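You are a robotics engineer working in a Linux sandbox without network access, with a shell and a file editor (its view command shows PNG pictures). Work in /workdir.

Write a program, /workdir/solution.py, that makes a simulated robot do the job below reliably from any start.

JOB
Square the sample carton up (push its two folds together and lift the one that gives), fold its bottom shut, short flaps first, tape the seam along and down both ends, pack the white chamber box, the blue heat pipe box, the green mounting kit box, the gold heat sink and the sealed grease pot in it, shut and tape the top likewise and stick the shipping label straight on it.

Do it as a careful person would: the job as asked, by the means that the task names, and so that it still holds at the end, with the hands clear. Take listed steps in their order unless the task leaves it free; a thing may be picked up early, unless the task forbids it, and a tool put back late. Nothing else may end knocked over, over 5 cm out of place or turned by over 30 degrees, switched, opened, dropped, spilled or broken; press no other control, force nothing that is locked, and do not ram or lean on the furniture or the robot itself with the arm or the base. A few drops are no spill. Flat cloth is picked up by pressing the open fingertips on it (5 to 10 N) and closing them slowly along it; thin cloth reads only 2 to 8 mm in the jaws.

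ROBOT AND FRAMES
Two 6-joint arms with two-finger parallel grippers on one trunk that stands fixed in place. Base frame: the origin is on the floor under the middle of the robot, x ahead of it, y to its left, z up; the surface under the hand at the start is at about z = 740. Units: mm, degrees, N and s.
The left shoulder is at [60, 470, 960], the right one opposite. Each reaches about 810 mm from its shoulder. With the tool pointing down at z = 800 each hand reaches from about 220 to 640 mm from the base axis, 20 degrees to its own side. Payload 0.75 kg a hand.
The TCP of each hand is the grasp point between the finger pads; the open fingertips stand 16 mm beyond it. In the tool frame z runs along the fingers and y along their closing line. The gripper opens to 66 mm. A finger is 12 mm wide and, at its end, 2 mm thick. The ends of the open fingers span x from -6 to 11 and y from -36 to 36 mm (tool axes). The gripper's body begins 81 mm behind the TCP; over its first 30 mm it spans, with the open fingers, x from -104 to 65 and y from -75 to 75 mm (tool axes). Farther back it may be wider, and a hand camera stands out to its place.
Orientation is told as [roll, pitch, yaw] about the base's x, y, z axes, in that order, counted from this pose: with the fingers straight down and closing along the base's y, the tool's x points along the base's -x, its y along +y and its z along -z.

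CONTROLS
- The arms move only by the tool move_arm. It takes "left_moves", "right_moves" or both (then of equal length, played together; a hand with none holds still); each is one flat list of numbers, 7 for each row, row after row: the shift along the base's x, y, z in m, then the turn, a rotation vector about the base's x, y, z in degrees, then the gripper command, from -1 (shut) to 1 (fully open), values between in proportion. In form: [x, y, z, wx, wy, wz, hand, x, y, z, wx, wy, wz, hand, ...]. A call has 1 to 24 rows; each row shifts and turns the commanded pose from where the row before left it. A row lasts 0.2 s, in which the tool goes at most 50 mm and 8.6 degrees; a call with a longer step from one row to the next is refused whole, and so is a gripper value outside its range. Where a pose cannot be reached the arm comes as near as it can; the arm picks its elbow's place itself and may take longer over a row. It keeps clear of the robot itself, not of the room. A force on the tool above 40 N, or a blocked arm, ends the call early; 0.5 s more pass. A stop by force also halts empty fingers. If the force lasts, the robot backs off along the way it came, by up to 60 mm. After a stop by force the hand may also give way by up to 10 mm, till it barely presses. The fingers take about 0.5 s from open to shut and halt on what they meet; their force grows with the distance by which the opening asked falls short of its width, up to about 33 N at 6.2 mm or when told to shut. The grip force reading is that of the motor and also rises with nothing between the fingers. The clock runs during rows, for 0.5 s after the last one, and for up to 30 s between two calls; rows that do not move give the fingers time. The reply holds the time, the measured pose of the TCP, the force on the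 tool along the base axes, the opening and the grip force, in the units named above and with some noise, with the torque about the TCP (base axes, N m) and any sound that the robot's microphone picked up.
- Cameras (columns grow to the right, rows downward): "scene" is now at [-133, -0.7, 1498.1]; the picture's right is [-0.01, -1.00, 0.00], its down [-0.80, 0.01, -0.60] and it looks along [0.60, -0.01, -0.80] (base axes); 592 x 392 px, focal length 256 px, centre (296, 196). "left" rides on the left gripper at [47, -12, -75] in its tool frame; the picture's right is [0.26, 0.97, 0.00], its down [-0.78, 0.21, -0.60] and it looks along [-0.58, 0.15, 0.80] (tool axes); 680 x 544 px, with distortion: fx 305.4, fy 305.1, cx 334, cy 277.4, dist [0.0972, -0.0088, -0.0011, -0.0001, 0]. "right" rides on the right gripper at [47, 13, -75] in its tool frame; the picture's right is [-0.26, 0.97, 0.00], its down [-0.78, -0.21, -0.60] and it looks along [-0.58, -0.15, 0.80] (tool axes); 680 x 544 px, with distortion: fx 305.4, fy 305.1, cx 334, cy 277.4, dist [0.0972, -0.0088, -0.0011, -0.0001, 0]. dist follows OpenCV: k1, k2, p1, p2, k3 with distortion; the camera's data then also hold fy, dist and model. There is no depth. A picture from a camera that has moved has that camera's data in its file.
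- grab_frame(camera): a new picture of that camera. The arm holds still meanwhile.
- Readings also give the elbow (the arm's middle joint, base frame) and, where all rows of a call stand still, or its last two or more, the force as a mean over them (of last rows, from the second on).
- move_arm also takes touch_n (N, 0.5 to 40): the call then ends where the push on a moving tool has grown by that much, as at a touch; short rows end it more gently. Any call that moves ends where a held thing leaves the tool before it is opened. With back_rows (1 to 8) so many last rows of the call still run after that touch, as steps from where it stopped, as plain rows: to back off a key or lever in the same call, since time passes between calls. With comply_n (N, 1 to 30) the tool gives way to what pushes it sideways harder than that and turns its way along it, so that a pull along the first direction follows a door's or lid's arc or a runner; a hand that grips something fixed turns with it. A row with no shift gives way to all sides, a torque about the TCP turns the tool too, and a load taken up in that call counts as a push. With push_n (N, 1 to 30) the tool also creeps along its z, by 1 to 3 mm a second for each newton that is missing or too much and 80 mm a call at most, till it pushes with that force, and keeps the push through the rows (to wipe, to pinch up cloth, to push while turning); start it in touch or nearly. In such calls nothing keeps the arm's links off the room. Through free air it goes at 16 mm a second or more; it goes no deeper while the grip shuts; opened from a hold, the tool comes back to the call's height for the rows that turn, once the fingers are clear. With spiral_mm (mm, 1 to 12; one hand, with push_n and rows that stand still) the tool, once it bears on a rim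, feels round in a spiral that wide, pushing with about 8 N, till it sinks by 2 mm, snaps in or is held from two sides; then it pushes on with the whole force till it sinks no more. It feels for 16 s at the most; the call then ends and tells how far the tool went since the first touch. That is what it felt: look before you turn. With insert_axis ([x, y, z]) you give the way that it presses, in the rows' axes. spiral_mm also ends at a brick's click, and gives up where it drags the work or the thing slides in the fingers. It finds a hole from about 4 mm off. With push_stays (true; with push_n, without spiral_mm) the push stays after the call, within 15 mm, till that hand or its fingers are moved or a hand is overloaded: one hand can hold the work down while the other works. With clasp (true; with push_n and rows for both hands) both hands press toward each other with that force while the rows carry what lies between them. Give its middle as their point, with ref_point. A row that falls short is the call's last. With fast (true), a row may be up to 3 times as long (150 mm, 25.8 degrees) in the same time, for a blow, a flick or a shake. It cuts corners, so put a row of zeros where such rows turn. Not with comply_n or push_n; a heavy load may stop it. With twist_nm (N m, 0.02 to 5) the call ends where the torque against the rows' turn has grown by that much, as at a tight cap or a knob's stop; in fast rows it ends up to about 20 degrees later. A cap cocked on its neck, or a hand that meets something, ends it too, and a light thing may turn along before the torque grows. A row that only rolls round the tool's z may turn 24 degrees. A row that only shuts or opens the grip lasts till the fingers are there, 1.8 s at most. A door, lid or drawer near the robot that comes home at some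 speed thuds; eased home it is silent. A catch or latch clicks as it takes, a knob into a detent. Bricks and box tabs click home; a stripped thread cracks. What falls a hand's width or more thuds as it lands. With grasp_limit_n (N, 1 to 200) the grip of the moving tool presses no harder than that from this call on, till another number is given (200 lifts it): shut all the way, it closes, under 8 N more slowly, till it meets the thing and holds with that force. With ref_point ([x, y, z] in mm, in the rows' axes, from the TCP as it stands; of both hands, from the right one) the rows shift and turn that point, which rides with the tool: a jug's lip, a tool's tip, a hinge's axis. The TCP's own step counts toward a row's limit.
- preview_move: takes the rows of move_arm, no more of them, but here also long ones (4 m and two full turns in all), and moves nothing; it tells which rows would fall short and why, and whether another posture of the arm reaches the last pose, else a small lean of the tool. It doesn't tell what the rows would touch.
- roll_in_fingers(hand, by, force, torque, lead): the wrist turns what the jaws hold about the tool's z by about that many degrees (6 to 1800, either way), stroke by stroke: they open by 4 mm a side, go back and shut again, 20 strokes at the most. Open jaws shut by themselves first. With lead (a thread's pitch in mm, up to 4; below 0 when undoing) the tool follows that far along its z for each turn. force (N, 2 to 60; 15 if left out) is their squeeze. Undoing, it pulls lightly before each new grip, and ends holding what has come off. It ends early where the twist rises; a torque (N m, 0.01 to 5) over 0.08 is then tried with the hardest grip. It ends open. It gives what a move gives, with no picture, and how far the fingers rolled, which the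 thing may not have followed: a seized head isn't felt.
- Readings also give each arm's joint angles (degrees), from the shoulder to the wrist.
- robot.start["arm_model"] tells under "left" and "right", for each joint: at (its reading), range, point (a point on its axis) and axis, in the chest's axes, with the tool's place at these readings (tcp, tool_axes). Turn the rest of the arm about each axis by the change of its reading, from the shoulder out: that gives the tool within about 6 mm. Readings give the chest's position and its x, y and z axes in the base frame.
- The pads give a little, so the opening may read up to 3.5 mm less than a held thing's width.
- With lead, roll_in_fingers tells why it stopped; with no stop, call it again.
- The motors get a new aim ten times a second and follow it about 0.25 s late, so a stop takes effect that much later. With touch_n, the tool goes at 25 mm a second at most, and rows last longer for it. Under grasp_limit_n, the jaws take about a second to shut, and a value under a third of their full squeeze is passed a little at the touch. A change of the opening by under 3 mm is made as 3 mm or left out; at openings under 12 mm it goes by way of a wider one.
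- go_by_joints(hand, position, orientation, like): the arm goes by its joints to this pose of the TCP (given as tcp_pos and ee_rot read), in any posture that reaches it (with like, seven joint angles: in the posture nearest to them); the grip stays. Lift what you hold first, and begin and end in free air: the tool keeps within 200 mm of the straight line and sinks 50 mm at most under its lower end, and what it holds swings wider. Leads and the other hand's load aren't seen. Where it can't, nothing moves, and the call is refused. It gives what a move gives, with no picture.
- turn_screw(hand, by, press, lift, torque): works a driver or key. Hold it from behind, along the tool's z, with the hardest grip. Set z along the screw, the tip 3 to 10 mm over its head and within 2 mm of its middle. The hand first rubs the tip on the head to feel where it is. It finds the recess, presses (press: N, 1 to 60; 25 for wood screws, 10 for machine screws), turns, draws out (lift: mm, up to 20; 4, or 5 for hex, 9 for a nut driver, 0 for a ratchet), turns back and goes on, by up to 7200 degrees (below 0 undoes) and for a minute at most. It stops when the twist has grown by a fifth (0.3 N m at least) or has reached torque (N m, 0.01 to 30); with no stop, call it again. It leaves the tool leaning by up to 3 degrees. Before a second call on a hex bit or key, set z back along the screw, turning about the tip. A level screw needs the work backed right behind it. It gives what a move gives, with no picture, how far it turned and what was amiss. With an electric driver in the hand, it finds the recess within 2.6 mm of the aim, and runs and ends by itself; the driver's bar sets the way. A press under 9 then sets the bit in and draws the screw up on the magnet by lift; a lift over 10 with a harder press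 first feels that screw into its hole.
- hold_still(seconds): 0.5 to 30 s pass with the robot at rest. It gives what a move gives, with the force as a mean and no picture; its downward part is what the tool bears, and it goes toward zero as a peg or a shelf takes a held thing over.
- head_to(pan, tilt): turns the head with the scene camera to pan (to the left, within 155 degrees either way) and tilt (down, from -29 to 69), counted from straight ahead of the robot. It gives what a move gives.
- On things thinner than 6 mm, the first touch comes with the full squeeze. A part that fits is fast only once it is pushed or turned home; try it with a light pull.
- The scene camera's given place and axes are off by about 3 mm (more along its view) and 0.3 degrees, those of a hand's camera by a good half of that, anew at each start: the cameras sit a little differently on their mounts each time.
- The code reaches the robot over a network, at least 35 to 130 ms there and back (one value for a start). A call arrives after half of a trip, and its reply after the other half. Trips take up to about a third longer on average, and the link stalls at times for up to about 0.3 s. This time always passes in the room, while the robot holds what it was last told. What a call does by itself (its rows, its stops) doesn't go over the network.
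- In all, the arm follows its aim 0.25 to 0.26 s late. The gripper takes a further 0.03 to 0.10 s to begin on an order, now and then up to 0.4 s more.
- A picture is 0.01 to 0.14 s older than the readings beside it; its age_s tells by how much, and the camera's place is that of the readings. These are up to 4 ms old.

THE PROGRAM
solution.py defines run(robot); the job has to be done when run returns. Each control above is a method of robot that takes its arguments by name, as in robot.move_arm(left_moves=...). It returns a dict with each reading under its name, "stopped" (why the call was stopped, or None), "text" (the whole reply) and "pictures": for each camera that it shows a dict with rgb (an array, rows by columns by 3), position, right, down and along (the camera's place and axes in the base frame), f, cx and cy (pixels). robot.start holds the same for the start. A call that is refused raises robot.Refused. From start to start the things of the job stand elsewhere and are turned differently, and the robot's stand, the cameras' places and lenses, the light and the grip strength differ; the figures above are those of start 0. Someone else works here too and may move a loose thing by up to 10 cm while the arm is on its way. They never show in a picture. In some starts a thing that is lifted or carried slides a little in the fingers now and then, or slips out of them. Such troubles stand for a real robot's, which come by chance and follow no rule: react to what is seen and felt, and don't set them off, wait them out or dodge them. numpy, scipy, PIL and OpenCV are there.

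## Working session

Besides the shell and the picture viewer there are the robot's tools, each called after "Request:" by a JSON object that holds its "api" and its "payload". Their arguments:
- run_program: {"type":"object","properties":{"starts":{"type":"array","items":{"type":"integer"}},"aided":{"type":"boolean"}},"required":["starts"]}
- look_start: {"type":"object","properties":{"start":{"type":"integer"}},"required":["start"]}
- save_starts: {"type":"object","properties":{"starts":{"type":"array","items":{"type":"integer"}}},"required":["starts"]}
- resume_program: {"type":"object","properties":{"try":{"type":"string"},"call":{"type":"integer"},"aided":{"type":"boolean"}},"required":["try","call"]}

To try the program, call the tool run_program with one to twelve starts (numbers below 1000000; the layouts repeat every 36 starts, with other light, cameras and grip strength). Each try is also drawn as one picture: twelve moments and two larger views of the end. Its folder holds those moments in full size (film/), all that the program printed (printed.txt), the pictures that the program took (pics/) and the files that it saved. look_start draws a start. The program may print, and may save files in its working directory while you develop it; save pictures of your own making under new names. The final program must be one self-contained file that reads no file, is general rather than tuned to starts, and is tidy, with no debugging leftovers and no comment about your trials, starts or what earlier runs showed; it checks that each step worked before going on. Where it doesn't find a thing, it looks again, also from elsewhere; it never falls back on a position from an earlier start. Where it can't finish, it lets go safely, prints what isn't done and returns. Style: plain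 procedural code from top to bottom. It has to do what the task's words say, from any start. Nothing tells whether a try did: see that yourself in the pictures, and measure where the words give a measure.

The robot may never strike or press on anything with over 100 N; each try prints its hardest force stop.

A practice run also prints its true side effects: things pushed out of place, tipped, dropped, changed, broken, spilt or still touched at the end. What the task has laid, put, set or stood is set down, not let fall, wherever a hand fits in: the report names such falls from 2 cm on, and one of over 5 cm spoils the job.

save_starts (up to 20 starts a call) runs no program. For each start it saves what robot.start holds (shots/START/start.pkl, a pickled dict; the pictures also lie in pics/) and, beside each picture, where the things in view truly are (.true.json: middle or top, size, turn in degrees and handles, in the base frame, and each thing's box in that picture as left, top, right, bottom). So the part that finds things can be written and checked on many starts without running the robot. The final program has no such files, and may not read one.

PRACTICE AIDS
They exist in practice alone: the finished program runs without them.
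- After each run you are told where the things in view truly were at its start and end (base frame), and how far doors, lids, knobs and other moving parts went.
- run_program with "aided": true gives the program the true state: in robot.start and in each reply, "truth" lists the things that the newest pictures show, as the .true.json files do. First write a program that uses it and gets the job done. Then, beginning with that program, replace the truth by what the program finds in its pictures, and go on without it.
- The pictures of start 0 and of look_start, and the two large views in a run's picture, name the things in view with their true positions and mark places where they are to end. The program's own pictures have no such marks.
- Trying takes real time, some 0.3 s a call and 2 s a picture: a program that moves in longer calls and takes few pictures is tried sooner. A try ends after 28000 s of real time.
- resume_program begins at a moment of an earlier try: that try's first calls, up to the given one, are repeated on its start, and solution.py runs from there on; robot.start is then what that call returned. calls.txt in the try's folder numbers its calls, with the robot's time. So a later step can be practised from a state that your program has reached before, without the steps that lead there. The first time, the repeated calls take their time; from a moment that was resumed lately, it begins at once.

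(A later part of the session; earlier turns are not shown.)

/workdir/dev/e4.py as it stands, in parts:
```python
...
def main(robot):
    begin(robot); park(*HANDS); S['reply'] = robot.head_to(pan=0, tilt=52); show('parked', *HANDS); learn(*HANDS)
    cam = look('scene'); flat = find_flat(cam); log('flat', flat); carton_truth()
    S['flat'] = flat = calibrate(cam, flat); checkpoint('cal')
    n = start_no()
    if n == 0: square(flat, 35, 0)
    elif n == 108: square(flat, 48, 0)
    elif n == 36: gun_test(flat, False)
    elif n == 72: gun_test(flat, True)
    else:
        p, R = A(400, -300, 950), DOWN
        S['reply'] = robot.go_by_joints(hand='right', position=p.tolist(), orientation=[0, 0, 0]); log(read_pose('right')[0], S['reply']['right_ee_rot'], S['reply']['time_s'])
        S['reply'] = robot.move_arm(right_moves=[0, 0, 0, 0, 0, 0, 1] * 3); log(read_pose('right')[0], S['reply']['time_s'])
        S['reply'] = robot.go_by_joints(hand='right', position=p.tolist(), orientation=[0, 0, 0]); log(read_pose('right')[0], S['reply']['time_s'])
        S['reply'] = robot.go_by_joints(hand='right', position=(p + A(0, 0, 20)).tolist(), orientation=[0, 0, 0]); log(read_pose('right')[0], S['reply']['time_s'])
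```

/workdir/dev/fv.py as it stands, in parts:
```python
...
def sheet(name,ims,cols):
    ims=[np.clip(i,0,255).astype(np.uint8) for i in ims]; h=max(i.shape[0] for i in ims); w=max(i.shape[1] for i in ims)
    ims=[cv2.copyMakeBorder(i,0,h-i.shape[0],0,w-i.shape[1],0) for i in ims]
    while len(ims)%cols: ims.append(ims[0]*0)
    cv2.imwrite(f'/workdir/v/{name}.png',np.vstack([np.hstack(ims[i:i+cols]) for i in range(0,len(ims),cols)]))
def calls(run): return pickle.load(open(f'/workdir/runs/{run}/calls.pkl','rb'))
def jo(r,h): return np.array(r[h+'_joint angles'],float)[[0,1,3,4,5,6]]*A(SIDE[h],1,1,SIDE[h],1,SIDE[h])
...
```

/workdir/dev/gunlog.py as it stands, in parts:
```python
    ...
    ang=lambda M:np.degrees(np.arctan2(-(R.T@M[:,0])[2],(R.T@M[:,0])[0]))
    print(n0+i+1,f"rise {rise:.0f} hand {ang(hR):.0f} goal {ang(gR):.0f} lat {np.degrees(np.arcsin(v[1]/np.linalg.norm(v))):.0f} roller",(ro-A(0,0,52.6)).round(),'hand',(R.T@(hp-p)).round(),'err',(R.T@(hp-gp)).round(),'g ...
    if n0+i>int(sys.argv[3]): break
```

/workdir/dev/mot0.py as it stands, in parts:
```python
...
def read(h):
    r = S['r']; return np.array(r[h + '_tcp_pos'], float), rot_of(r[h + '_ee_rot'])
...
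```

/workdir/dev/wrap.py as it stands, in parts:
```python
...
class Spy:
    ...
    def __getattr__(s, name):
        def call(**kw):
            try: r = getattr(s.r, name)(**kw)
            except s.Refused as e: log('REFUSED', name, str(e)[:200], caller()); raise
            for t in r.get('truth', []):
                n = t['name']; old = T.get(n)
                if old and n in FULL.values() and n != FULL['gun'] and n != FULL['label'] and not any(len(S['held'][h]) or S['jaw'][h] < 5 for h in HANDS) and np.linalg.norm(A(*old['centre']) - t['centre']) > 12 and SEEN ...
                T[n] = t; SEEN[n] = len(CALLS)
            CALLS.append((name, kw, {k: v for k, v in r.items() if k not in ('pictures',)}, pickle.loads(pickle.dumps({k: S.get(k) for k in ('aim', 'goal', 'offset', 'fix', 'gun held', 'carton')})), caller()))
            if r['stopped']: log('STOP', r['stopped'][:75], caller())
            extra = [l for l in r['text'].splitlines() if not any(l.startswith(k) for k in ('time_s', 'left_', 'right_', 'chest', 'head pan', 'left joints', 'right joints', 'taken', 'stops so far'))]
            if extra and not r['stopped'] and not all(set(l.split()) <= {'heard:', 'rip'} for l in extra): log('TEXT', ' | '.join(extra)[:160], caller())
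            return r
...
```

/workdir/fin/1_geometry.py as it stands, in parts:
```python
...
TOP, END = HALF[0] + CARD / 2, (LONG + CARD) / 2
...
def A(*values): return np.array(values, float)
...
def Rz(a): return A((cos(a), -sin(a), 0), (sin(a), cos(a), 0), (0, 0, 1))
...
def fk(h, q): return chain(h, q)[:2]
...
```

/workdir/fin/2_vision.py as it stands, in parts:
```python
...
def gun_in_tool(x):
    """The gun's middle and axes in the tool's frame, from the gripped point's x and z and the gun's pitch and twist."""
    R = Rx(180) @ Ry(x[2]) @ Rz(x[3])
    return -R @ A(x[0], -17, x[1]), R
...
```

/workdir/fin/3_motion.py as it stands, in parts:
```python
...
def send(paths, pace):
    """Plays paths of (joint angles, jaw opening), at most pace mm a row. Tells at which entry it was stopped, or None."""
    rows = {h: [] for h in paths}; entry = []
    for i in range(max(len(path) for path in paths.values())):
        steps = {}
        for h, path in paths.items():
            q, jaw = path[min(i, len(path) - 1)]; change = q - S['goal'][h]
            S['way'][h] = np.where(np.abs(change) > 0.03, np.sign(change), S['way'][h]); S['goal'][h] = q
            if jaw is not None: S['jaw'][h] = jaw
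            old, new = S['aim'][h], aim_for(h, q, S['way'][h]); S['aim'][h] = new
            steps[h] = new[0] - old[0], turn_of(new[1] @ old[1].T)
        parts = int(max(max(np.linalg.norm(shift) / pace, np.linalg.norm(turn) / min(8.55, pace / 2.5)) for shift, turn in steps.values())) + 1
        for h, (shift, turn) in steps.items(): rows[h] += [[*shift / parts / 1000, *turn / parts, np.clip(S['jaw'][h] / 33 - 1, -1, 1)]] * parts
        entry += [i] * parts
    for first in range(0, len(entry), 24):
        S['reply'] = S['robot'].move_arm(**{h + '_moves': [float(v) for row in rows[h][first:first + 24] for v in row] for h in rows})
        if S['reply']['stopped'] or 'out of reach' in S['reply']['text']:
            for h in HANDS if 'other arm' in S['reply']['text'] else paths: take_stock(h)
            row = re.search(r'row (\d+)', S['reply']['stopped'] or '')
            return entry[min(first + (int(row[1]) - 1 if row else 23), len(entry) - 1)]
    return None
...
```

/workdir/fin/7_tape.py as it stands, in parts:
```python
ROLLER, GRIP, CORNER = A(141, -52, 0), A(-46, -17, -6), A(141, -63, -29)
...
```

Request:
{"api": "run_program", "payload": {"starts": [0,3,8,9,13,15], "aided": true}}

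```text
start 0: the program ran to its end; ended at 211 s after 111 calls; force stops 4, the hardest at 51 N; side effects: none; picture: runs/027_start0/film.png
truly, at the start (base frame, mm): sample carton middle [404.0, -34.0, 742.0], turned -72.0 degrees; white chamber box middle [250.0, 243.0, 754.0], turned -126.0 degrees; sample carton inside top [362.0, -47.0, 828.0], turned -72.0 degrees; blue heat pipe box middle [433.0, 216.0, 753.0], turned -177.0 degrees; green mounting kit box middle [607.0, -48.0, 755.0], turned -88.0 degrees; gold heat sink middle [363.0, 372.0, 755.0], turned -146.0 degrees; sealed grease pot middle [579.0, 124.0, 757.0], turned -157.0 degrees; shipping label middle [605.0, -424.0, 815.0], turned -77.0 degrees; sample carton front bottom flap middle [315.0, -62.0, 742.0], turned to 0.0 degrees (shut 90.0, open 0.0); sample carton back bottom flap middle [367.0, -224.0, 752.0], turned to 0.0 degrees (shut 90.0, open 0.0); sample carton left bottom flap middle [308.0, -28.0, 749.0], turned to 0.0 degrees (shut 90.0, open 0.0); sample carton back wall middle [456.0, -195.0, 752.0], turned to 178.0 degrees (shut 90.0, open 0.0); sample carton left wall middle [394.0, 0.0, 749.0], turned to 2.0 degrees (shut 90.0, open 0.0); sample carton front top flap middle [494.0, -5.0, 742.0], turned to 0.0 degrees (shut 90.0, open 0.0); sample carton left top flap middle [479.0, 27.0, 749.0], turned to 0.0 degrees (shut 90.0, open 0.0); sample carton back top flap middle [546.0, -167.0, 752.0], turned to 0.0 degrees (shut 90.0, open 0.0)
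truly, at the end (base frame, mm): sample carton middle [361.0, -25.0, 742.0], turned -91.0 degrees; white chamber box middle [464.0, 395.0, 754.0], turned 90.0 degrees; sample carton inside top [317.0, -24.0, 828.0], turned -91.0 degrees; blue heat pipe box middle [263.0, 350.0, 753.0], turned -90.0 degrees; green mounting kit box middle [607.0, -48.0, 755.0], turned -88.0 degrees; gold heat sink middle [363.0, 372.0, 755.0], turned -146.0 degrees; sealed grease pot middle [579.0, 124.0, 757.0], turned -157.0 degrees; shipping label middle [605.0, -424.0, 815.0], turned -77.0 degrees; red tape gun middle [369.0, -481.0, 769.0], turned 10.0 degrees; sample carton right wall middle [358.0, -230.0, 745.0], turned to 2.0 degrees (shut 90.0, open 0.0); sample carton back wall middle [359.0, -194.0, 752.0], turned to 178.0 degrees (shut 90.0, open 0.0); sample carton back bottom flap middle [265.0, -193.0, 752.0], turned to 0.0 degrees (shut 90.0, open 0.0); sample carton right top flap middle [448.0, -231.0, 745.0], turned to 0.0 degrees (shut 90.0, open 0.0); sample carton back top flap middle [453.0, -196.0, 752.0], turned to 0.0 degrees (shut 90.0, open 0.0); label feeder middle [631.0, -418.0, 777.0], turned -77.0 degrees
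truly, parts that move: sample carton front bottom flap turns from 90 (shut) to 0 (open) degrees: 0 at the start, 0 to 0 on the way, 0 at the end; sample carton back bottom flap turns from 90 (shut) to 0 (open) degrees: 0 at the start, 0 to 0 on the way, 0 at the end; sample carton left bottom flap turns from 90 (shut) to 0 (open) degrees: 0 at the start, 0 to 0 on the way, 0 at the end; sample carton back wall turns from 90 (shut) to 0 (open) degrees: 178 at the start, 178 to 178 on the way, 178 at the end; sample carton left wall turns from 90 (shut) to 0 (open) degrees: 2 at the start, 2 to 2 on the way, 2 at the end; sample carton front top flap turns from 90 (shut) to 0 (open) degrees: 0 at the start, 0 to 0 on the way, 0 at the end; sample carton left top flap turns from 90 (shut) to 0 (open) degrees: 0 at the start, 0 to 0 on the way, 0 at the end; sample carton back top flap turns from 90 (shut) to 0 (open) degrees: 0 at the start, 0 to 0 on the way, 0 at the end

start 3: the program ran to its end; ended at 448 s after 198 calls; force stops 0; side effects: none; picture: runs/027_start3/film.png
truly, at the start (base frame, mm): sample carton middle [392.0, 21.0, 742.0], turned -77.0 degrees; white chamber box middle [340.0, 269.0, 754.0], turned -87.0 degrees; sample carton inside top [348.0, 11.0, 828.0], turned -77.0 degrees; blue heat pipe box middle [562.0, 331.0, 753.0], turned 173.0 degrees; green mounting kit box middle [344.0, 384.0, 755.0], turned 21.0 degrees; gold heat sink middle [592.0, 235.0, 755.0], turned 132.0 degrees; sealed grease pot middle [492.0, 418.0, 757.0], turned 88.0 degrees; shipping label middle [738.0, -257.0, 815.0], turned -119.0 degrees; sample carton left bottom flap middle [296.0, 35.0, 749.0], turned to 0.0 degrees (shut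 90.0, open 0.0); sample carton front bottom flap middle [301.0, -1.0, 742.0], turned to 0.0 degrees (shut 90.0, open 0.0); sample carton back bottom flap middle [340.0, -166.0, 752.0], turned to 0.0 degrees (shut 90.0, open 0.0); sample carton left wall middle [384.0, 56.0, 749.0], turned to 2.0 degrees (shut 90.0, open 0.0); sample carton left top flap middle [471.0, 77.0, 749.0], turned to 0.0 degrees (shut 90.0, open 0.0); sample carton back wall middle [431.0, -144.0, 752.0], turned to 178.0 degrees (shut 90.0, open 0.0); sample carton front top flap middle [483.0, 43.0, 742.0], turned to 0.0 degrees (shut 90.0, open 0.0); sample carton back top flap middle [523.0, -122.0, 752.0], turned to 0.0 degrees (shut 90.0, open 0.0)
truly, at the end (base frame, mm): sample carton middle [293.0, -111.0, 876.0], turned -18.0 degrees; white chamber box middle [324.0, 495.0, 754.0], turned 1.0 degrees; sample carton inside top [320.0, -29.0, 921.0], turned -18.0 degrees; blue heat pipe box middle [562.0, 331.0, 753.0], turned 173.0 degrees; green mounting kit box middle [344.0, 384.0, 755.0], turned 21.0 degrees; gold heat sink middle [592.0, 235.0, 755.0], turned 132.0 degrees; sealed grease pot middle [492.0, 418.0, 757.0], turned 88.0 degrees; shipping label middle [738.0, -257.0, 815.0], turned -119.0 degrees; sample carton front bottom flap middle [307.0, -70.0, 927.0], turned to 90.0 degrees (shut 90.0, open 0.0); red tape gun middle [475.0, -376.0, 769.0], turned 12.0 degrees; sample carton right bottom flap middle [396.0, -53.0, 923.0], turned to 90.0 degrees (shut 90.0, open 0.0); sample carton back wall middle [348.0, 54.0, 876.0], turned to 90.6 degrees (shut 90.0, open 0.0); sample carton right wall middle [437.0, -66.0, 876.0], turned to 89.4 degrees (shut 90.0, open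 0.0); sample carton front top flap middle [294.0, -110.0, 783.0], turned to 1.8 degrees (shut 90.0, open 0.0); sample carton back bottom flap middle [335.0, 12.0, 927.0], turned to 90.3 degrees (shut 90.0, open 0.0); sample carton left bottom flap middle [246.0, -5.0, 923.0], turned to 90.0 degrees (shut 90.0, open 0.0)
truly, parts that move: sample carton left bottom flap turns from 90 (shut) to 0 (open) degrees: 0 at the start, 0 to 147 on the way, 90 at the end; sample carton front bottom flap turns from 90 (shut) to 0 (open) degrees: 0 at the start, -1.5 to 90.3 on the way, 90 at the end; sample carton back bottom flap turns from 90 (shut) to 0 (open) degrees: 0 at the start, -1.5 to 90.3 on the way, 90.3 at the end; sample carton left wall turns from 90 (shut) to 0 (open) degrees: 2 at the start, 2 to 135 on the way, 89.4 at the end; sample carton left top flap turns from 90 (shut) to 0 (open) degrees: 0 at the start, 0 to 0 on the way, -0 at the end; sample carton back wall turns from 90 (shut) to 0 (open) degrees: 178 at the start, 45 to 178 on the way, 90.6 at the end; sample carton front top flap turns from 90 (shut) to 0 (open) degrees: 0 at the start, 0 to 4.5 on the way, 1.8 at the end; sample carton back top flap turns from 90 (shut) to 0 (open) degrees: 0 at the start, -3.7 to 0.4 on the way, -1 at the end

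start 8: the program ran to its end; ended at 222 s after 126 calls; force stops 0; side effects: none; picture: runs/027_start8/film.png
truly, at the start (base frame, mm): white chamber box middle [329.0, 368.0, 754.0], turned 151.0 degrees; sample carton inside top [300.0, 12.0, 828.0], turned -75.0 degrees; blue heat pipe box middle [574.0, 148.0, 753.0], turned 68.0 degrees; green mounting kit box middle [487.0, 307.0, 755.0], turned -82.0 degrees; gold heat sink middle [347.0, 254.0, 755.0], turned -98.0 degrees; sealed grease pot middle [421.0, 259.0, 757.0], turned -7.0 degrees; shipping label middle [633.0, -328.0, 815.0], turned -55.0 degrees; sample carton back wall middle [386.0, -141.0, 752.0], turned to 178.0 degrees (shut 90.0, open 0.0); sample carton back bottom flap middle [295.0, -164.0, 752.0], turned to 0.0 degrees (shut 90.0, open 0.0); sample carton back top flap middle [477.0, -117.0, 752.0], turned to 0.0 degrees (shut 90.0, open 0.0); sample carton front bottom flap middle [252.0, 0.0, 742.0], turned to 0.0 degrees (shut 90.0, open 0.0); sample carton left wall middle [334.0, 58.0, 749.0], turned to 2.0 degrees (shut 90.0, open 0.0); sample carton left bottom flap middle [247.0, 35.0, 749.0], turned to 0.0 degrees (shut 90.0, open 0.0); sample carton front top flap middle [434.0, 47.0, 742.0], turned to 0.0 degrees (shut 90.0, open 0.0); sample carton left top flap middle [421.0, 80.0, 749.0], turned to 0.0 degrees (shut 90.0, open 0.0); red tape gun middle [369.0, -381.0, 769.0], turned 10.0 degrees
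truly, at the end (base frame, mm): white chamber box middle [329.0, 368.0, 754.0], turned 151.0 degrees; sample carton inside top [300.0, 12.0, 828.0], turned -75.0 degrees; blue heat pipe box middle [574.0, 148.0, 753.0], turned 68.0 degrees; green mounting kit box middle [487.0, 307.0, 755.0], turned -82.0 degrees; gold heat sink middle [347.0, 254.0, 755.0], turned -98.0 degrees; sealed grease pot middle [421.0, 259.0, 757.0], turned -7.0 degrees; shipping label middle [633.0, -328.0, 815.0], turned -55.0 degrees; red tape gun middle [369.0, -381.0, 769.0], turned 10.0 degrees; sample carton right bottom flap middle [308.0, -197.0, 745.0], turned to -0.0 degrees (shut 90.0, open 0.0); sample carton back bottom flap middle [295.0, -164.0, 752.0], turned to 0.0 degrees (shut 90.0, open 0.0); sample carton right wall middle [395.0, -175.0, 745.0], turned to 2.0 degrees (shut 90.0, open 0.0); sample carton back wall middle [386.0, -141.0, 752.0], turned to 178.0 degrees (shut 90.0, open 0.0); sample carton right top flap middle [482.0, -152.0, 745.0], turned to -0.0 degrees (shut 90.0, open 0.0); sample carton back top flap middle [477.0, -117.0, 752.0], turned to 0.0 degrees (shut 90.0, open 0.0); sample carton left top flap middle [421.0, 80.0, 749.0], turned to 0.0 degrees (shut 90.0, open 0.0); label feeder middle [654.0, -313.0, 777.0], turned -55.0 degrees
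truly, parts that move: sample carton back wall turns from 90 (shut) to 0 (open) degrees: 178 at the start, 178 to 178 on the way, 178 at the end; sample carton back bottom flap turns from 90 (shut) to 0 (open) degrees: 0 at the start, 0 to 0 on the way, 0 at the end; sample carton back top flap turns from 90 (shut) to 0 (open) degrees: 0 at the start, 0 to 0 on the way, 0 at the end; sample carton front bottom flap turns from 90 (shut) to 0 (open) degrees: 0 at the start, 0 to 0 on the way, 0 at the end; sample carton left wall turns from 90 (shut) to 0 (open) degrees: 2 at the start, 2 to 2 on the way, 2 at the end; sample carton left bottom flap turns from 90 (shut) to 0 (open) degrees: 0 at the start, 0 to 0 on the way, 0 at the end; sample carton front top flap turns from 90 (shut) to 0 (open) degrees: 0 at the start, 0 to 0 on the way, 0 at the end; sample carton left top flap turns from 90 (shut) to 0 (open) degrees: 0 at the start, 0 to 0 on the way, 0 at the end

start 9: the program ran to its end; ended at 248 s after 134 calls; force stops 5, the hardest at 62 N; side effects: none; picture: runs/027_start9/film.png
truly, at the start (base frame, mm): sample carton middle [348.0, -132.0, 742.0], turned -77.0 degrees; white chamber box middle [367.0, 106.0, 754.0], turned -92.0 degrees; sample carton inside top [305.0, -141.0, 828.0], turned -77.0 degrees; blue heat pipe box middle [640.0, -83.0, 753.0], turned 96.0 degrees; green mounting kit box middle [612.0, 112.0, 755.0], turned -160.0 degrees; gold heat sink middle [456.0, 146.0, 755.0], turned 20.0 degrees; sealed grease pot middle [365.0, 286.0, 757.0], turned 178.0 degrees; shipping label middle [670.0, -459.0, 815.0], turned -72.0 degrees; sample carton back wall middle [385.0, -297.0, 752.0], turned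 to 178.0 degrees (shut 90.0, open 0.0); sample carton left wall middle [340.0, -97.0, 749.0], turned to 2.0 degrees (shut 90.0, open 0.0); sample carton back bottom flap middle [294.0, -318.0, 752.0], turned to 0.0 degrees (shut 90.0, open 0.0); sample carton back top flap middle [477.0, -277.0, 752.0], turned to 0.0 degrees (shut 90.0, open 0.0); sample carton front bottom flap middle [256.0, -152.0, 742.0], turned to 0.0 degrees (shut 90.0, open 0.0); sample carton front top flap middle [440.0, -111.0, 742.0], turned to 0.0 degrees (shut 90.0, open 0.0); sample carton left bottom flap middle [253.0, -117.0, 749.0], turned to 0.0 degrees (shut 90.0, open 0.0); sample carton left top flap middle [428.0, -78.0, 749.0], turned to 0.0 degrees (shut 90.0, open 0.0)
truly, at the end (base frame, mm): sample carton middle [352.0, -42.0, 742.0], turned -90.0 degrees; white chamber box middle [451.0, 371.0, 754.0], turned 0.0 degrees; sample carton inside top [307.0, -41.0, 828.0], turned -90.0 degrees; blue heat pipe box middle [640.0, -83.0, 753.0], turned 96.0 degrees; green mounting kit box middle [280.0, 271.0, 755.0], turned 90.0 degrees; gold heat sink middle [326.0, 373.0, 755.0], turned -150.0 degrees; sealed grease pot middle [365.0, 286.0, 757.0], turned 178.0 degrees; shipping label middle [670.0, -459.0, 815.0], turned -72.0 degrees; sample carton right wall middle [350.0, -247.0, 745.0], turned to 2.0 degrees (shut 90.0, open 0.0); red tape gun middle [419.0, -531.0, 769.0], turned 10.0 degrees; sample carton back wall middle [350.0, -212.0, 752.0], turned to 178.0 degrees (shut 90.0, open 0.0); sample carton back bottom flap middle [257.0, -211.0, 752.0], turned to 0.1 degrees (shut 90.0, open 0.0); sample carton right top flap middle [440.0, -247.0, 745.0], turned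 to 0.1 degrees (shut 90.0, open 0.0); sample carton back top flap middle [444.0, -212.0, 752.0], turned to 0.0 degrees (shut 90.0, open 0.0)
truly, parts that move: sample carton back wall turns from 90 (shut) to 0 (open) degrees: 178 at the start, 178 to 178 on the way, 178 at the end; sample carton left wall turns from 90 (shut) to 0 (open) degrees: 2 at the start, 2 to 2 on the way, 2 at the end; sample carton back bottom flap turns from 90 (shut) to 0 (open) degrees: 0 at the start, 0 to 0.1 on the way, 0.1 at the end; sample carton back top flap turns from 90 (shut) to 0 (open) degrees: 0 at the start, 0 to 0 on the way, 0 at the end; sample carton front bottom flap turns from 90 (shut) to 0 (open) degrees: 0 at the start, 0 to 0 on the way, 0 at the end; sample carton front top flap turns from 90 (shut) to 0 (open) degrees: 0 at the start, 0 to 0 on the way, 0 at the end; sample carton left bottom flap turns from 90 (shut) to 0 (open) degrees: 0 at the start, 0 to 0 on the way, 0 at the end; sample carton left top flap turns from 90 (shut) to 0 (open) degrees: 0 at the start, 0 to 0 on the way, 0 at the end

start 13: the program ran to its end; ended at 207 s after 126 calls; force stops 0; side effects: none; picture: runs/027_start13/film.png
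truly, at the start (base frame, mm): white chamber box middle [225.0, 400.0, 754.0], turned 96.0 degrees; sample carton inside top [287.0, 63.0, 828.0], turned -89.0 degrees; blue heat pipe box middle [465.0, 500.0, 753.0], turned -79.0 degrees; green mounting kit box middle [555.0, 153.0, 755.0], turned 170.0 degrees; gold heat sink middle [601.0, 249.0, 755.0], turned -105.0 degrees; sealed grease pot middle [406.0, 262.0, 757.0], turned -85.0 degrees; shipping label middle [602.0, -248.0, 815.0], turned -111.0 degrees; sample carton back wall middle [335.0, -106.0, 752.0], turned to 178.0 degrees (shut 90.0, open 0.0); sample carton back top flap middle [429.0, -104.0, 752.0], turned to 0.0 degrees (shut 90.0, open 0.0); sample carton back bottom flap middle [242.0, -108.0, 752.0], turned to 0.0 degrees (shut 90.0, open 0.0); sample carton left wall middle [331.0, 99.0, 749.0], turned to 2.0 degrees (shut 90.0, open 0.0); sample carton front top flap middle [426.0, 66.0, 742.0], turned to 0.0 degrees (shut 90.0, open 0.0); sample carton left top flap middle [421.0, 101.0, 749.0], turned to 0.0 degrees (shut 90.0, open 0.0); sample carton front bottom flap middle [238.0, 62.0, 742.0], turned to 0.0 degrees (shut 90.0, open 0.0); sample carton left bottom flap middle [241.0, 97.0, 749.0], turned to 0.0 degrees (shut 90.0, open 0.0); red tape gun middle [369.0, -331.0, 769.0], turned 10.0 degrees
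truly, at the end (base frame, mm): white chamber box middle [225.0, 400.0, 754.0], turned 96.0 degrees; sample carton inside top [287.0, 63.0, 828.0], turned -89.0 degrees; blue heat pipe box middle [465.0, 500.0, 753.0], turned -79.0 degrees; green mounting kit box middle [555.0, 153.0, 755.0], turned 170.0 degrees; gold heat sink middle [601.0, 249.0, 755.0], turned -105.0 degrees; sealed grease pot middle [406.0, 262.0, 757.0], turned -85.0 degrees; shipping label middle [602.0, -248.0, 815.0], turned -111.0 degrees; red tape gun middle [369.0, -331.0, 769.0], turned 10.0 degrees; sample carton right wall middle [336.0, -141.0, 745.0], turned to 2.0 degrees (shut 90.0, open 0.0); sample carton right top flap middle [426.0, -139.0, 745.0], turned to -0.0 degrees (shut 90.0, open 0.0); sample carton back wall middle [335.0, -106.0, 752.0], turned to 178.0 degrees (shut 90.0, open 0.0); sample carton back bottom flap middle [242.0, -108.0, 752.0], turned to 0.0 degrees (shut 90.0, open 0.0); sample carton left wall middle [331.0, 99.0, 749.0], turned to 2.0 degrees (shut 90.0, open 0.0); sample carton left bottom flap middle [241.0, 97.0, 749.0], turned to 0.0 degrees (shut 90.0, open 0.0); sample carton back top flap middle [429.0, -104.0, 752.0], turned to 0.0 degrees (shut 90.0, open 0.0); sample carton left top flap middle [421.0, 101.0, 749.0], turned to 0.0 degrees (shut 90.0, open 0.0)
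truly, parts that move: sample carton back wall turns from 90 (shut) to 0 (open) degrees: 178 at the start, 178 to 178 on the way, 178 at the end; sample carton back top flap turns from 90 (shut) to 0 (open) degrees: 0 at the start, 0 to 0 on the way, 0 at the end; sample carton back bottom flap turns from 90 (shut) to 0 (open) degrees: 0 at the start, 0 to 0 on the way, 0 at the end; sample carton left wall turns from 90 (shut) to 0 (open) degrees: 2 at the start, 2 to 2 on the way, 2 at the end; sample carton front top flap turns from 90 (shut) to 0 (open) degrees: 0 at the start, 0 to 0 on the way, 0 at the end; sample carton left top flap turns from 90 (shut) to 0 (open) degrees: 0 at the start, 0 to 0 on the way, 0 at the end; sample carton front bottom flap turns from 90 (shut) to 0 (open) degrees: 0 at the start, 0 to 0 on the way, 0 at the end; sample carton left bottom flap turns from 90 (shut) to 0 (open) degrees: 0 at the start, 0 to 0 on the way, 0 at the end

start 15: the program ran to its end; ended at 187 s after 102 calls; force stops 4, the hardest at 52 N; side effects: none; picture: runs/027_start15/film.png
truly, at the start (base frame, mm): sample carton middle [351.0, -90.0, 742.0], turned -103.0 degrees; white chamber box middle [357.0, 391.0, 754.0], turned -50.0 degrees; sample carton inside top [307.0, -81.0, 828.0], turned -103.0 degrees; blue heat pipe box middle [557.0, 95.0, 753.0], turned -22.0 degrees; green mounting kit box middle [594.0, -91.0, 755.0], turned -165.0 degrees; gold heat sink middle [259.0, 134.0, 755.0], turned -72.0 degrees; sealed grease pot middle [443.0, 251.0, 757.0], turned 143.0 degrees; shipping label middle [588.0, -405.0, 815.0], turned -88.0 degrees; sample carton back top flap middle [405.0, -277.0, 752.0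], turned to 0.0 degrees (shut 90.0, open 0.0); sample carton back wall middle [313.0, -256.0, 752.0], turned to 178.0 degrees (shut 90.0, open 0.0); sample carton front top flap middle [442.0, -111.0, 742.0], turned to 0.0 degrees (shut 90.0, open 0.0); sample carton left top flap middle [446.0, -76.0, 749.0], turned to 0.0 degrees (shut 90.0, open 0.0); sample carton left wall middle [359.0, -56.0, 749.0], turned to 2.0 degrees (shut 90.0, open 0.0); sample carton back bottom flap middle [222.0, -236.0, 752.0], turned to 0.0 degrees (shut 90.0, open 0.0); sample carton left bottom flap middle [271.0, -36.0, 749.0], turned to 0.0 degrees (shut 90.0, open 0.0); sample carton front bottom flap middle [259.0, -70.0, 742.0], turned to 0.0 degrees (shut 90.0, open 0.0)
truly, at the end (base frame, mm): white chamber box middle [357.0, 391.0, 754.0], turned -50.0 degrees; sample carton inside top [314.0, -70.0, 828.0], turned -103.0 degrees; blue heat pipe box middle [258.0, 372.0, 753.0], turned 92.0 degrees; green mounting kit box middle [594.0, -91.0, 755.0], turned -165.0 degrees; gold heat sink middle [452.0, 432.0, 755.0], turned 121.0 degrees; sealed grease pot middle [443.0, 251.0, 757.0], turned 143.0 degrees; shipping label middle [588.0, -405.0, 815.0], turned -88.0 degrees; red tape gun middle [369.0, -481.0, 769.0], turned 10.0 degrees; sample carton right top flap middle [398.0, -300.0, 745.0], turned to 0.1 degrees (shut 90.0, open 0.0); sample carton back wall middle [318.0, -245.0, 752.0], turned to 178.0 degrees (shut 90.0, open 0.0); sample carton back top flap middle [410.0, -267.0, 752.0], turned to -0.0 degrees (shut 90.0, open 0.0); sample carton back bottom flap middle [227.0, -224.0, 752.0], turned to 0.0 degrees (shut 90.0, open 0.0); label feeder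 middle [614.0, -404.0, 777.0], turned -88.0 degrees; sample carton front top flap middle [449.0, -102.0, 742.0], turned to 0.1 degrees (shut 90.0, open 0.0)
truly, parts that move: sample carton back top flap turns from 90 (shut) to 0 (open) degrees: 0 at the start, 0 to 0 on the way, -0 at the end; sample carton back wall turns from 90 (shut) to 0 (open) degrees: 178 at the start, 178 to 178 on the way, 178 at the end; sample carton front top flap turns from 90 (shut) to 0 (open) degrees: 0 at the start, 0 to 0.1 on the way, 0.1 at the end; sample carton left top flap turns from 90 (shut) to 0 (open) degrees: 0 at the start, 0 to 0 on the way, 0 at the end; sample carton left wall turns from 90 (shut) to 0 (open) degrees: 2 at the start, 2 to 2 on the way, 2 at the end; sample carton back bottom flap turns from 90 (shut) to 0 (open) degrees: 0 at the start, 0 to 0 on the way, 0 at the end; sample carton left bottom flap turns from 90 (shut) to 0 (open) degrees: 0 at the start, 0 to 0.1 on the way, 0.1 at the end; sample carton front bottom flap turns from 90 (shut) to 0 (open) degrees: 0 at the start, 0 to 0.1 on the way, 0.1 at the end
```

```bash
cd /workdir; for d in runs/027*; do echo "## $d"; cut -c1-170 $d/log.txt | head -60; done
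```

```text
## runs/027_start0
1 == survey 1.1 cpu 0
37 cal [0.6 0.1 -0.1 -1 1.9 0.2] [1.1 -0.3 -0.1 -1.9 1.3 -0.2] err [-5 1 0] 0
39 carton [426 -113 -72 2] [3 -1] 1 err [-4 2 0] -0 [0 0 0 -0]
53 seek gun 5 [369 -478 11] 0.63 err [0 3 1]
53 seek label 5 [604 -422 -76] 1.24 err [-1 2 1]
53 seek blue 5 [428 217 3] 1.33 err [-5 1 0]
53 seek green 5 [603 -45 93] 1.96 err [-4 3 1]
53 seek white 5 [360 440 0] 0.54 err [110 197 -54]
53 seek gold 5 [356 373 35] 1.11 err [-7 1 1]
53 seek pot 5 [644 155 86] 1.97 err [65 31 63]
57 seek white 6 [246 243 54] 1.46 err [-4 0 0]
57 == clear_table 96 cpu 19
59 see white 1 [244 242 54] 0.97 err [-6 -1 0]
69 put white left 0 [460 395 754] high -1.42 err [4 0 0] 0 0
72 see blue 1 [427 217 3] 0.67 err [-6 1 0]
81 put blue left 5 [260 345 753] high -0.54 err [3 5 0] 0 0
81 == place_flat 146 cpu 22
83 carton [426 -113 -72 2] [3 -1] 1 err [-4 2 0] -0 [0 0 0 -0]
87 carton [355 -108 -91 2] [3 -1] 1.04 err [-5 2 0] 0 [0 0 0 -0]
87 == square_up 164 cpu 27
88 carton [355 -108 -91 2] [3 -1] 1.04 err [-4 2 0] 0 [0 0 0 -0]
91 STOP stopped in row 4 (right hand): the force on the tool passed its limit at 46 square_up<_run_code<_run_module_as_main
92 STOP stopped in row 2 (right hand): the force on the tool passed its limit at 51 square_up<_run_code<_run_module_as_main
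92 TROUBLE stopped in row 2 (right hand): the force on the tool passed its limit at 51 N (the readings are from after the stop); the commanded pose is now the measured on
100 carton [355 -108 -91 2] [3 -1] 1.05 err [-4 2 0] 0 [0 0 0 -0]
103 STOP stopped in row 4 (right hand): the force on the tool passed its limit at 46 square_up<_run_code<_run_module_as_main
104 STOP stopped in row 3 (right hand): the force on the tool passed its limit at 47 square_up<_run_code<_run_module_as_main
104 TROUBLE stopped in row 3 (right hand): the force on the tool passed its limit at 47 N (the readings are from after the stop); the commanded pose is now the measured o
111 GAVE UP
## runs/027_start13
1 == survey 1.1 cpu 0
38 cal [-0.6 0.2 0.4 2.2 -2.2 1.5] [1 0.1 -0.2 -2.8 -1.4 -0.5] err 
40 carton [338 -19 -89 2] [0 -1] 0.99 err  [0 0 0 -0]
54 seek gun 5 [376 -328 10] 0.6 err [7 3 0]
54 seek label 5 [606 -246 -111] 1.92 err [4 2 0]
54 seek blue 5 [470 501 101] 1.33 err [5 1 0]
54 seek green 5 [559 155 170] 1.91 err [4 2 0]
54 seek gold 5 [603 250 75] 1.75 err [2 1 0]
54 seek pot 5 [663 147 91] 1.69 err [257 -115 -4]
61 TROUBLE not found: white @ seek<survey
99 cal [-0.7 0.3 0.3 2.2 -2.1 1.4] [1.1 0.1 -0.2 -2.8 -1.4 -0.4] err 
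101 carton [337 -20 -89 2] [0 -1] 0.99 err  [0 0 0 -0]
115 seek gun 5 [376 -328 10] 0.61 err [7 3 0]
115 seek label 5 [606 -246 -111] 1.88 err [4 2 0]
115 seek blue 5 [470 501 101] 1.35 err [5 1 0]
115 seek green 5 [559 154 170] 1.89 err [4 1 0]
115 seek white 5 [372 579 0] 0.54 err [147 179 84]
115 seek gold 5 [603 249 74] 1.71 err [2 0 -1]
115 seek pot 5 [663 146 91] 1.68 err [257 -116 -4]
119 seek white 6 [372 579 0] 0.54 err [147 179 84]
122 seek white 7 [372 579 0] 0.54 err [147 179 84]
122 TROUBLE not found: white @ seek<survey
126 GAVE UP
## runs/027_start15
1 == survey 1.2 cpu 0
36 cal [-0.5 -0.2 0.3 -1.1 -1.2 -0.2] [-1.4 -0.2 -0 1.7 4 1] err 
38 carton [326 -176 -103 2] [3 0] 0.97 err  [0 0 0 -0]
52 seek gun 5 [364 -481 11] 0.64 err [-5 0 1]
52 seek label 5 [579 -411 -89] 1.12 err [-9 -6 -1]
52 seek blue 5 [556 89 157] 1.59 err [-1 -6 -1]
52 seek green 5 [589 -97 14] 1.76 err [-5 -6 -1]
52 seek white 5 [358 386 129] 1.38 err [1 -5 -1]
52 seek pot 5 [671 47 63] 1.31 err [228 -204 -80]
56 seek gold 6 [255 132 107] 1.22 err [-4 -2 -1]
56 == clear_table 94 cpu 18
58 see gold 1 [256 133 107] 0.91 err [-3 -1 -1]
68 put gold left 0 [460 420 755] high -2.43 err [-8 12 0] 1 0
70 see blue 1 [556 87 157] 0.6 err [-1 -8 -1]
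79 put blue left -15 [260 370 753] high -0.68 err [-2 2 0] 2 0
79 == place_flat 139 cpu 21
81 carton [326 -176 -103 2] [3 0] 0.97 err  [0 0 0 -0]
83 STOP stopped in row 7 (right hand): the force on the tool passed its limit at 52 place_flat<_run_code<_run_module_as_main
84 STOP stopped in row 5 (right hand): the force on the tool passed its limit at 41 place_flat<_run_code<_run_module_as_main
84 TROUBLE stopped in row 5 (right hand): the force on the tool passed its limit at 41 N (the readings are from after the stop); the commanded pose is now the measured on
92 carton [329 -172 -103 2] [4 0] 0.96 err  [0.1 0 0 -0]
94 STOP stopped in row 7 (right hand): the force on the tool passed its limit at 51 place_flat<_run_code<_run_module_as_main
95 STOP stopped in row 5 (right hand): the force on the tool passed its limit at 41 place_flat<_run_code<_run_module_as_main
95 TROUBLE stopped in row 5 (right hand): the force on the tool passed its limit at 41 N (the readings are from after the stop); the commanded pose is now the measured on
102 GAVE UP
## runs/027_start3
1 == survey 1.2 cpu 0
36 cal [-2.3 0.3 -0.2 5 -2.8 1.3] [0.4 -0 -0.3 -2.1 0.9 4] err 
38 carton [414 -62 -77 2] [3 -1] 1 err  [0 0 0 -0]
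52 seek gun 5 [474 -382 10] 0.75 err [5 -1 0]
52 seek label 5 [742 -261 -119] 2.6 err [4 -4 0]
52 seek blue 5 [568 329 173] 1.85 err [6 -2 0]
52 seek green 5 [351 384 21] 1.58 err [7 0 0]
52 seek white 5 [346 269 93] 1.78 err [6 0 0]
52 seek gold 5 [597 232 131] 1.56 err [5 -3 -1]
52 seek pot 5 [745 84 91] 1.44 err [253 -334 3]
52 == clear_table 77 cpu 18
55 see white 1 [346 269 93] 0.96 err [6 0 0]
64 put white left 0 [335 495 754] high 5 err [-11 0 0] 1 0
64 == place_flat 108 cpu 19
66 carton [414 -63 -77 2] [3 -1] 1 err [2 -1 0] 0 [0 0 0 -0]
70 carton [387 -17 -91 2] [3 -1] 1 err [3 -2 0] -0 [0.1 0 0 -0]
70 == square_up 123 cpu 24
71 carton [387 -17 -91 2] [2 -1] 1 err [3 -2 0] -0 [0.1 0 0 -0]
84 carton [393 47 -88 85] [-1 0] 0.9 err [5 -4 0] 0 [0.1 0 0 0]
84 == stand_up 156 cpu 28
85 carton [393 48 -88 85] [-1 0] 0.88 err [5 -4 0] 0 [0.1 0 0 0]
92 carton [389 0 -88 87] [0 1] 0.9 err [5 -7 1] -0 [0.1 0 0 0]
92 == fold_short 180 cpu 31
98 carton [389 0 -88 88] [-5 1] 0.97 err [7 -5 1] -1 [-1.5 -1.5 87 88]
98 == steer 200 cpu 32
99 carton [389 0 -88 88] [-5 1] 0.97 err [7 -5 1] -1 [-1.5 -1.5 87 88]
107 carton [374 -53 -24 92] [-1 1] 0.92 err [0 1 1] -0 [1.2 1.4 87 87]
107 == fold_long 219 cpu 33
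113 carton [373 -56 -24 89] [48 49] 0.98 err [1 1 1] -1 [51 51 88 88]
113 == tape_bottom 238 cpu 34
117 see gun 1 [466 -383 10] 0.34 err [-3 -2 0]
122 held [-54 -7 -8 -1.7] 0.44 22 err(e a z) [6 -4 -1]
126 held [-56 -2.4 -10 1.1] 0.7 22 err(e a z) [-4 -2 -5]
128 TEXT heard: rip, rip lay_tape<tape_seam<tape_bottom
133 TEXT heard: snap lay_tape<tape_seam<tape_bottom
134 TEXT heard: rip, snap lay_tape<tape_seam<tape_bottom
148 carton [374 -55 -23 89] [87 89] 0.98 err [3 -1 1] -0 [90 90 90 90]
152 tape [-0.01 0.34 -0.01 -0.01 0.43 -0 0.2] [the top at -100 the top at 0 the top at 50 the near end]
152 TROUBLE no tape on the top at -100, the top at 0, the top at 50, the near end @ tape_seam<tape_bottom
159 see gun 1 [467 -381 11] 0.31 err [-3 -2 0]
164 held [-56 -11 -6 -2.1] 0.18 22 err(e a z) [9 -8 2]
168 held [-52 -1.2 -3 -5] 0.75 22 err(e a z) [-9 4 -1]
171 TEXT heard: rip, rip lay_tape<tape_seam<tape_bottom
176 TEXT heard: snap lay_tape<tape_seam<tape_bottom
177 TEXT heard: rip, rip lay_tape<tape_seam<tape_bottom
182 TEXT heard: snap travel<put_gun<tape_seam
190 carton [324 -31 -18 89] [88 89] 0.96 err [4 0 1] -0 [90 90 90 90]
194 tape [-0.01 0.42 -0.01 -0.01 0.43 -0 0.22] [the top at -100 the top at 0 the top at 50 the near end]
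194 TROUBLE no tape on the top at -100, the top at 0, the top at 50, the near end @ tape_seam<tape_bottom
198 GAVE UP
## runs/027_start8
1 == survey 1.2 cpu 0
38 cal [0.2 -0.4 0.2 -1.3 -0.7 -0.6] [-0.9 -0.5 -0 2.2 1 -0.4] err 
40 carton [364 -58 -75 2] [4 -1] 1.01 err  [0 0 0 -0]
54 seek label 5 [634 -329 -56] 1.93 err [1 -1 -1]
54 seek blue 5 [577 146 68] 1.97 err [3 -2 0]
54 seek green 5 [489 306 98] 1.39 err [2 -1 0]
54 seek white 5 [331 366 151] 1.7 err [2 -2 0]
54 seek gold 5 [348 253 83] 1.44 err [1 -1 1]
54 seek pot 5 [658 240 86] 1.47 err [237 -19 -87]
61 TROUBLE not found: gun @ seek<survey
99 cal [0.2 -0.4 0.2 -1.3 -0.7 -0.6] [-0.9 -0.5 -0 2.1 1 -0.4] err 
101 carton [364 -59 -75 2] [4 -1] 1.01 err  [0 0 0 -0]
115 seek label 5 [634 -329 -56] 1.9 err [1 -1 -1]
115 seek blue 5 [577 146 68] 1.98 err [3 -2 0]
115 seek green 5 [489 306 97] 1.37 err [2 -1 -1]
115 seek white 5 [331 366 151] 1.76 err [2 -2 0]
115 seek gold 5 [348 253 83] 1.42 err [1 -1 1]
115 seek pot 5 [657 240 86] 1.42 err [236 -19 -87]
122 TROUBLE not found: gun @ seek<survey
126 GAVE UP
## runs/027_start9
1 == survey 1.2 cpu 0
37 cal [-0.5 0.3 0.2 1.7 -2.1 -2] [0.4 -0.6 0 -0.3 -1 2.3] err [4 2 0] -0
39 carton [370 -213 -77 2] [1 -1] 0.99 err [4 2 0] -0 [0 0 0 -0]
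53 seek gun 5 [424 -525 12] 0.63 err [5 6 2]
53 seek label 5 [678 -458 -72] 1.07 err [8 1 0]
53 seek blue 5 [646 -80 96] 1.85 err [6 3 0]
53 seek green 5 [616 113 20] 1.98 err [4 1 0]
53 seek white 5 [372 106 87] 1.15 err [5 0 -1]
53 seek gold 5 [459 146 20] 0.91 err [3 0 0]
53 seek pot 5 [369 286 -2] 1.79 err [4 0 0]
53 == clear_table 76 cpu 18
56 see gold 1 [460 149 20] 0.9 err [4 3 0]
66 put gold left 0 [335 370 755] high -0.72 err [-9 3 0] 0 0
68 see white 1 [371 106 88] 0.96 err [4 0 0]
77 put white left 0 [460 370 754] high -3 err [-9 1 0] 0 0
79 see green 1 [616 110 20] 0.62 err [4 -2 0]
89 put green left -35 [290 50 755] high 3 err [-8 -5 0] 2 0
92 see green 1 [287 45 3] 0.9 err [5 0 1]
101 put green left 0 [285 270 755] high -2.22 err [-5 1 0] 0 0
101 == place_flat 183 cpu 27
103 carton [370 -213 -77 2] [2 -1] 1.01 err [4 2 0] -0 [0 0 0 -0]
105 STOP stopped in row 15 (right hand): the force on the tool passed its limit at 4 place_flat<_run_code<_run_module_as_main
110 carton [354 -125 -90 3] [0 -1] 0.98 err [3 2 0] -0 [0 0.1 0 -0]
110 == square_up 205 cpu 32
111 carton [354 -125 -90 3] [0 -1] 0.98 err [3 2 0] -0 [0 0.1 0 -0]
114 STOP stopped in row 4 (right hand): the force on the tool passed its limit at 52 square_up<_run_code<_run_module_as_main
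115 STOP stopped in row 2 (right hand): the force on the tool passed its limit at 62 square_up<_run_code<_run_module_as_main
115 TROUBLE stopped in row 2 (right hand): the force on the tool passed its limit at 62 N (the readings are from after the stop); the commanded pose is now the measured o
123 carton [354 -125 -90 3] [0 -1] 0.98 err [3 2 0] -0 [0 0.1 0 -0]
126 STOP stopped in row 4 (right hand): the force on the tool passed its limit at 49 square_up<_run_code<_run_module_as_main
127 STOP stopped in row 2 (right hand): the force on the tool passed its limit at 47 square_up<_run_code<_run_module_as_main
127 TROUBLE stopped in row 2 (right hand): the force on the tool passed its limit at 47 N (the readings are from after the stop); the commanded pose is now the measured o
134 GAVE UP
```

```bash
cd /workdir; ls runs/027_start3/pics | tail -22 | tr '\n' ' '; cat > /tmp/v.py <<'EOF'
exec(open('/workdir/dev/fv.py').read())
fs=sorted(glob.glob('/workdir/runs/027_start3/pics/*.png'))
sc=[f for f in fs if 'scene' in f]; rt=[f for f in fs if 'right' in f]
ims=[cv2.resize(cv2.imread(f)[150:270,230:390],(560,420),interpolation=cv2.INTER_CUBIC) for f in (sc[-3],sc[-1])]+[cv2.resize(cv2.imread(rt[-5]),(525,420))]
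sheet('a',ims,3)
EOF
python3 /tmp/v.py
```

```text
148_right.json 148_right.png 153_right.json 153_right.png 179_scene.json 179_scene.png 180_scene.json 180_scene.png 183_right.json 183_right.png 190_right.json 190_right.png 196_right.json 196_right.png 201_right.json 201_right.png 225_scene.json 225_scene.png 226_scene.json 226_scene.png 229_right.json 229_right.png 
```

View /workdir/v/a.png

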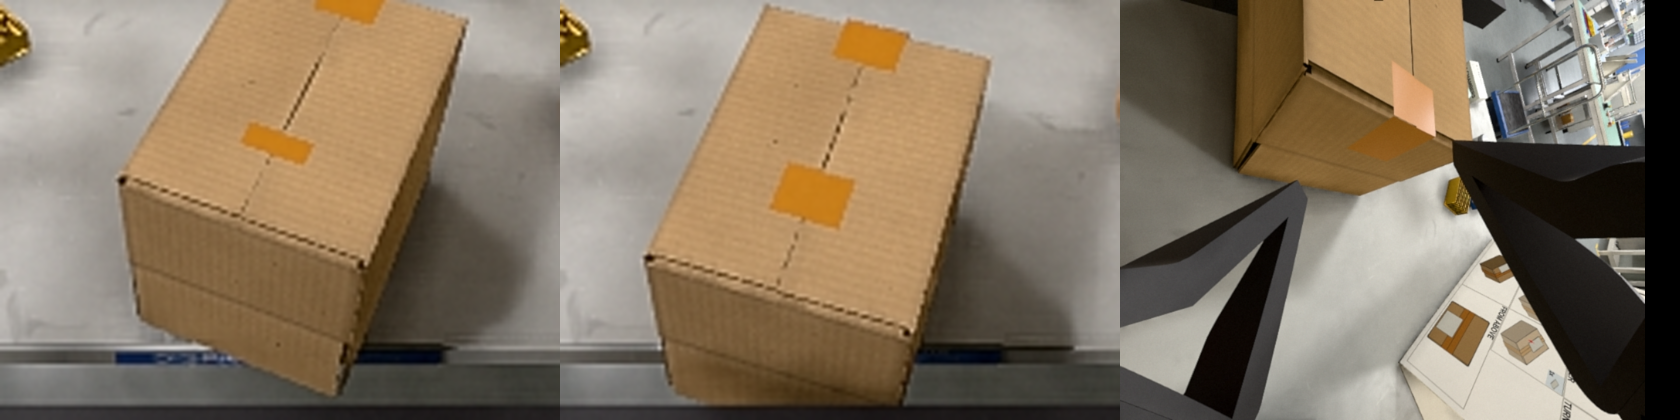

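```bash
cd /workdir; cat > dev/gl.py <<'EOF'
"""gl.py run first last : roller in the carton's frame, commanded / believed / true"""
exec(open('/workdir/dev/fv.py').read())
C=calls(sys.argv[1]); o=int(sys.argv[4]) if len(sys.argv)>4 else 0
def I(v): return str(np.round(v).astype(int).tolist()).replace(',','')
for i in range(int(sys.argv[2])-o,int(sys.argv[3])-o+1):
    name,kw,r,st,who=C[i-1]
    if name!='move_arm' or 'right_moves' not in kw or st['gun held'] is None: continue
    T={t['name']:t for t in r.get('truth',[])}; g=T.get('red tape gun'); c=T.get('sample carton'); cp,cR,_=st['carton']; m,G=gun_in_tool(st['gun held'])
    def roller(q): p,R=fk('right',q); return cR.T@(p+R@(m+G@ROLLER)-cp)-A(0,0,TOP),np.degrees(np.arctan2(*(cR.T@R@G@A(-1,0,0))[[2,0]]*A(1,-1)))
    q=jo(r,'right')+st['offset']['right']; a,ra=roller(st['goal']['right']); b,rb=roller(q); s=''
    if g:
        u=cR.T@(A(*g['handles'][0])-g['centre']); rise=np.degrees(np.arctan2(u[2],-u[0]))+10.8; Gt=A((0,1,0),(0,0,-1),(-1,0,0))@Rz(90-rise)
        s=f"true {I(cR.T@(A(*g['centre'])-cp)+Gt@ROLLER-A(0,0,TOP))} {rise:.0f}"
    print(i+o,len(kw['right_moves'])//7,'cmd',I(a),f'{ra:.0f}','bel',I(b),f'{rb:.0f}',s,'F',I(cR.T@r['right_force']),'q',I(q),r['right_width'],' '.join(l[6:] for l in r['text'].splitlines() if l.startswith('heard')))
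EOF
python3 dev/gl.py 027_start3 122 138; python3 dev/gl.py 027_start3 168 180 | cut -c1-110
```

```text
125 19 cmd [166 0 -20] 110 bel [164 -2 -28] 110 true [173 4 -28] 109 F [-10 -10 -2] q [16 34 80 -63 -56 73] 21.6 
127 12 cmd [166 0 -70] 110 bel [162 -2 -77] 110 true [162 2 -69] 112 F [3 1 -11] q [16 39 84 -55 -61 66] 21.6 
128 24 cmd [77 0 2] 96 bel [108 -4 16] 110 true [108 -1 20] 111 F [1 1 -1] q [21 22 93 -55 -53 70] 21.7  rip, rip
129 11 cmd [77 0 2] 96 bel [76 -2 4] 96 true [69 -3 12] 99 F [8 10 -5] q [28 15 103 -49 -53 50] 21.7  rip
133 24 cmd [-175 0 25] 52 bel [-34 -2 8] 56 true [-43 -5 10] 59 F [1 11 -4] q [61 0 124 -15 -44 -20] 21.7  snap
134 24 cmd [-175 0 25] 52 bel [-152 -3 -6] 31 true [-162 -5 -6] 33 F [4 -7 -2] q [93 12 120 23 -49 -75] 21.7  rip, snap
135 24 cmd [-175 0 25] 52 bel [-154 -3 -36] 54 true [-171 -7 -36] 59 F [4 -7 -4] q [84 8 124 15 -52 -46] 21.8 
136 8 cmd [-175 0 25] 52 bel [-174 -3 24] 53 true [-188 -6 25] 57 F [0 0 -11] q [88 3 117 24 -41 -57] 21.8 
169 12 cmd [166 0 -70] 110 bel [165 -5 -78] 110 true [180 -6 -83] 107 F [1 1 -10] q [15 38 81 -67 -58 69] 21.6
170 24 cmd [77 0 2] 96 bel [105 -2 20] 110 true [126 -5 11] 104 F [1 2 -5] q [20 21 89 -68 -50 75] 21.7 
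171 13 cmd [77 0 2] 96 bel [93 -5 -2] 94 true [134 -6 -7] 82 F [14 9 -6] q [26 14 101 -61 -47 51] 23.2  rip, r
175 24 cmd [-175 0 25] 52 bel [-36 -1 3] 58 true [-18 -2 10] 53 F [1 3 0] q [62 -2 122 -11 -33 -27] 21.7  rip
176 24 cmd [-175 0 25] 52 bel [-155 -1 -3] 31 true [-144 -2 10] 27 F [5 -9 0] q [96 12 117 38 -47 -92] 21.7  s
177 24 cmd [-175 0 25] 52 bel [-147 3 -22] 51 true [-106 -3 9] 37 F [4 -6 3] q [86 6 122 26 -44 -64] 24.0  rip
178 8 cmd [-175 0 25] 52 bel [-179 -1 23] 53 true [-162 -3 31] 49 F [0 2 -11] q [91 2 115 40 -36 -77] 21.7 
```

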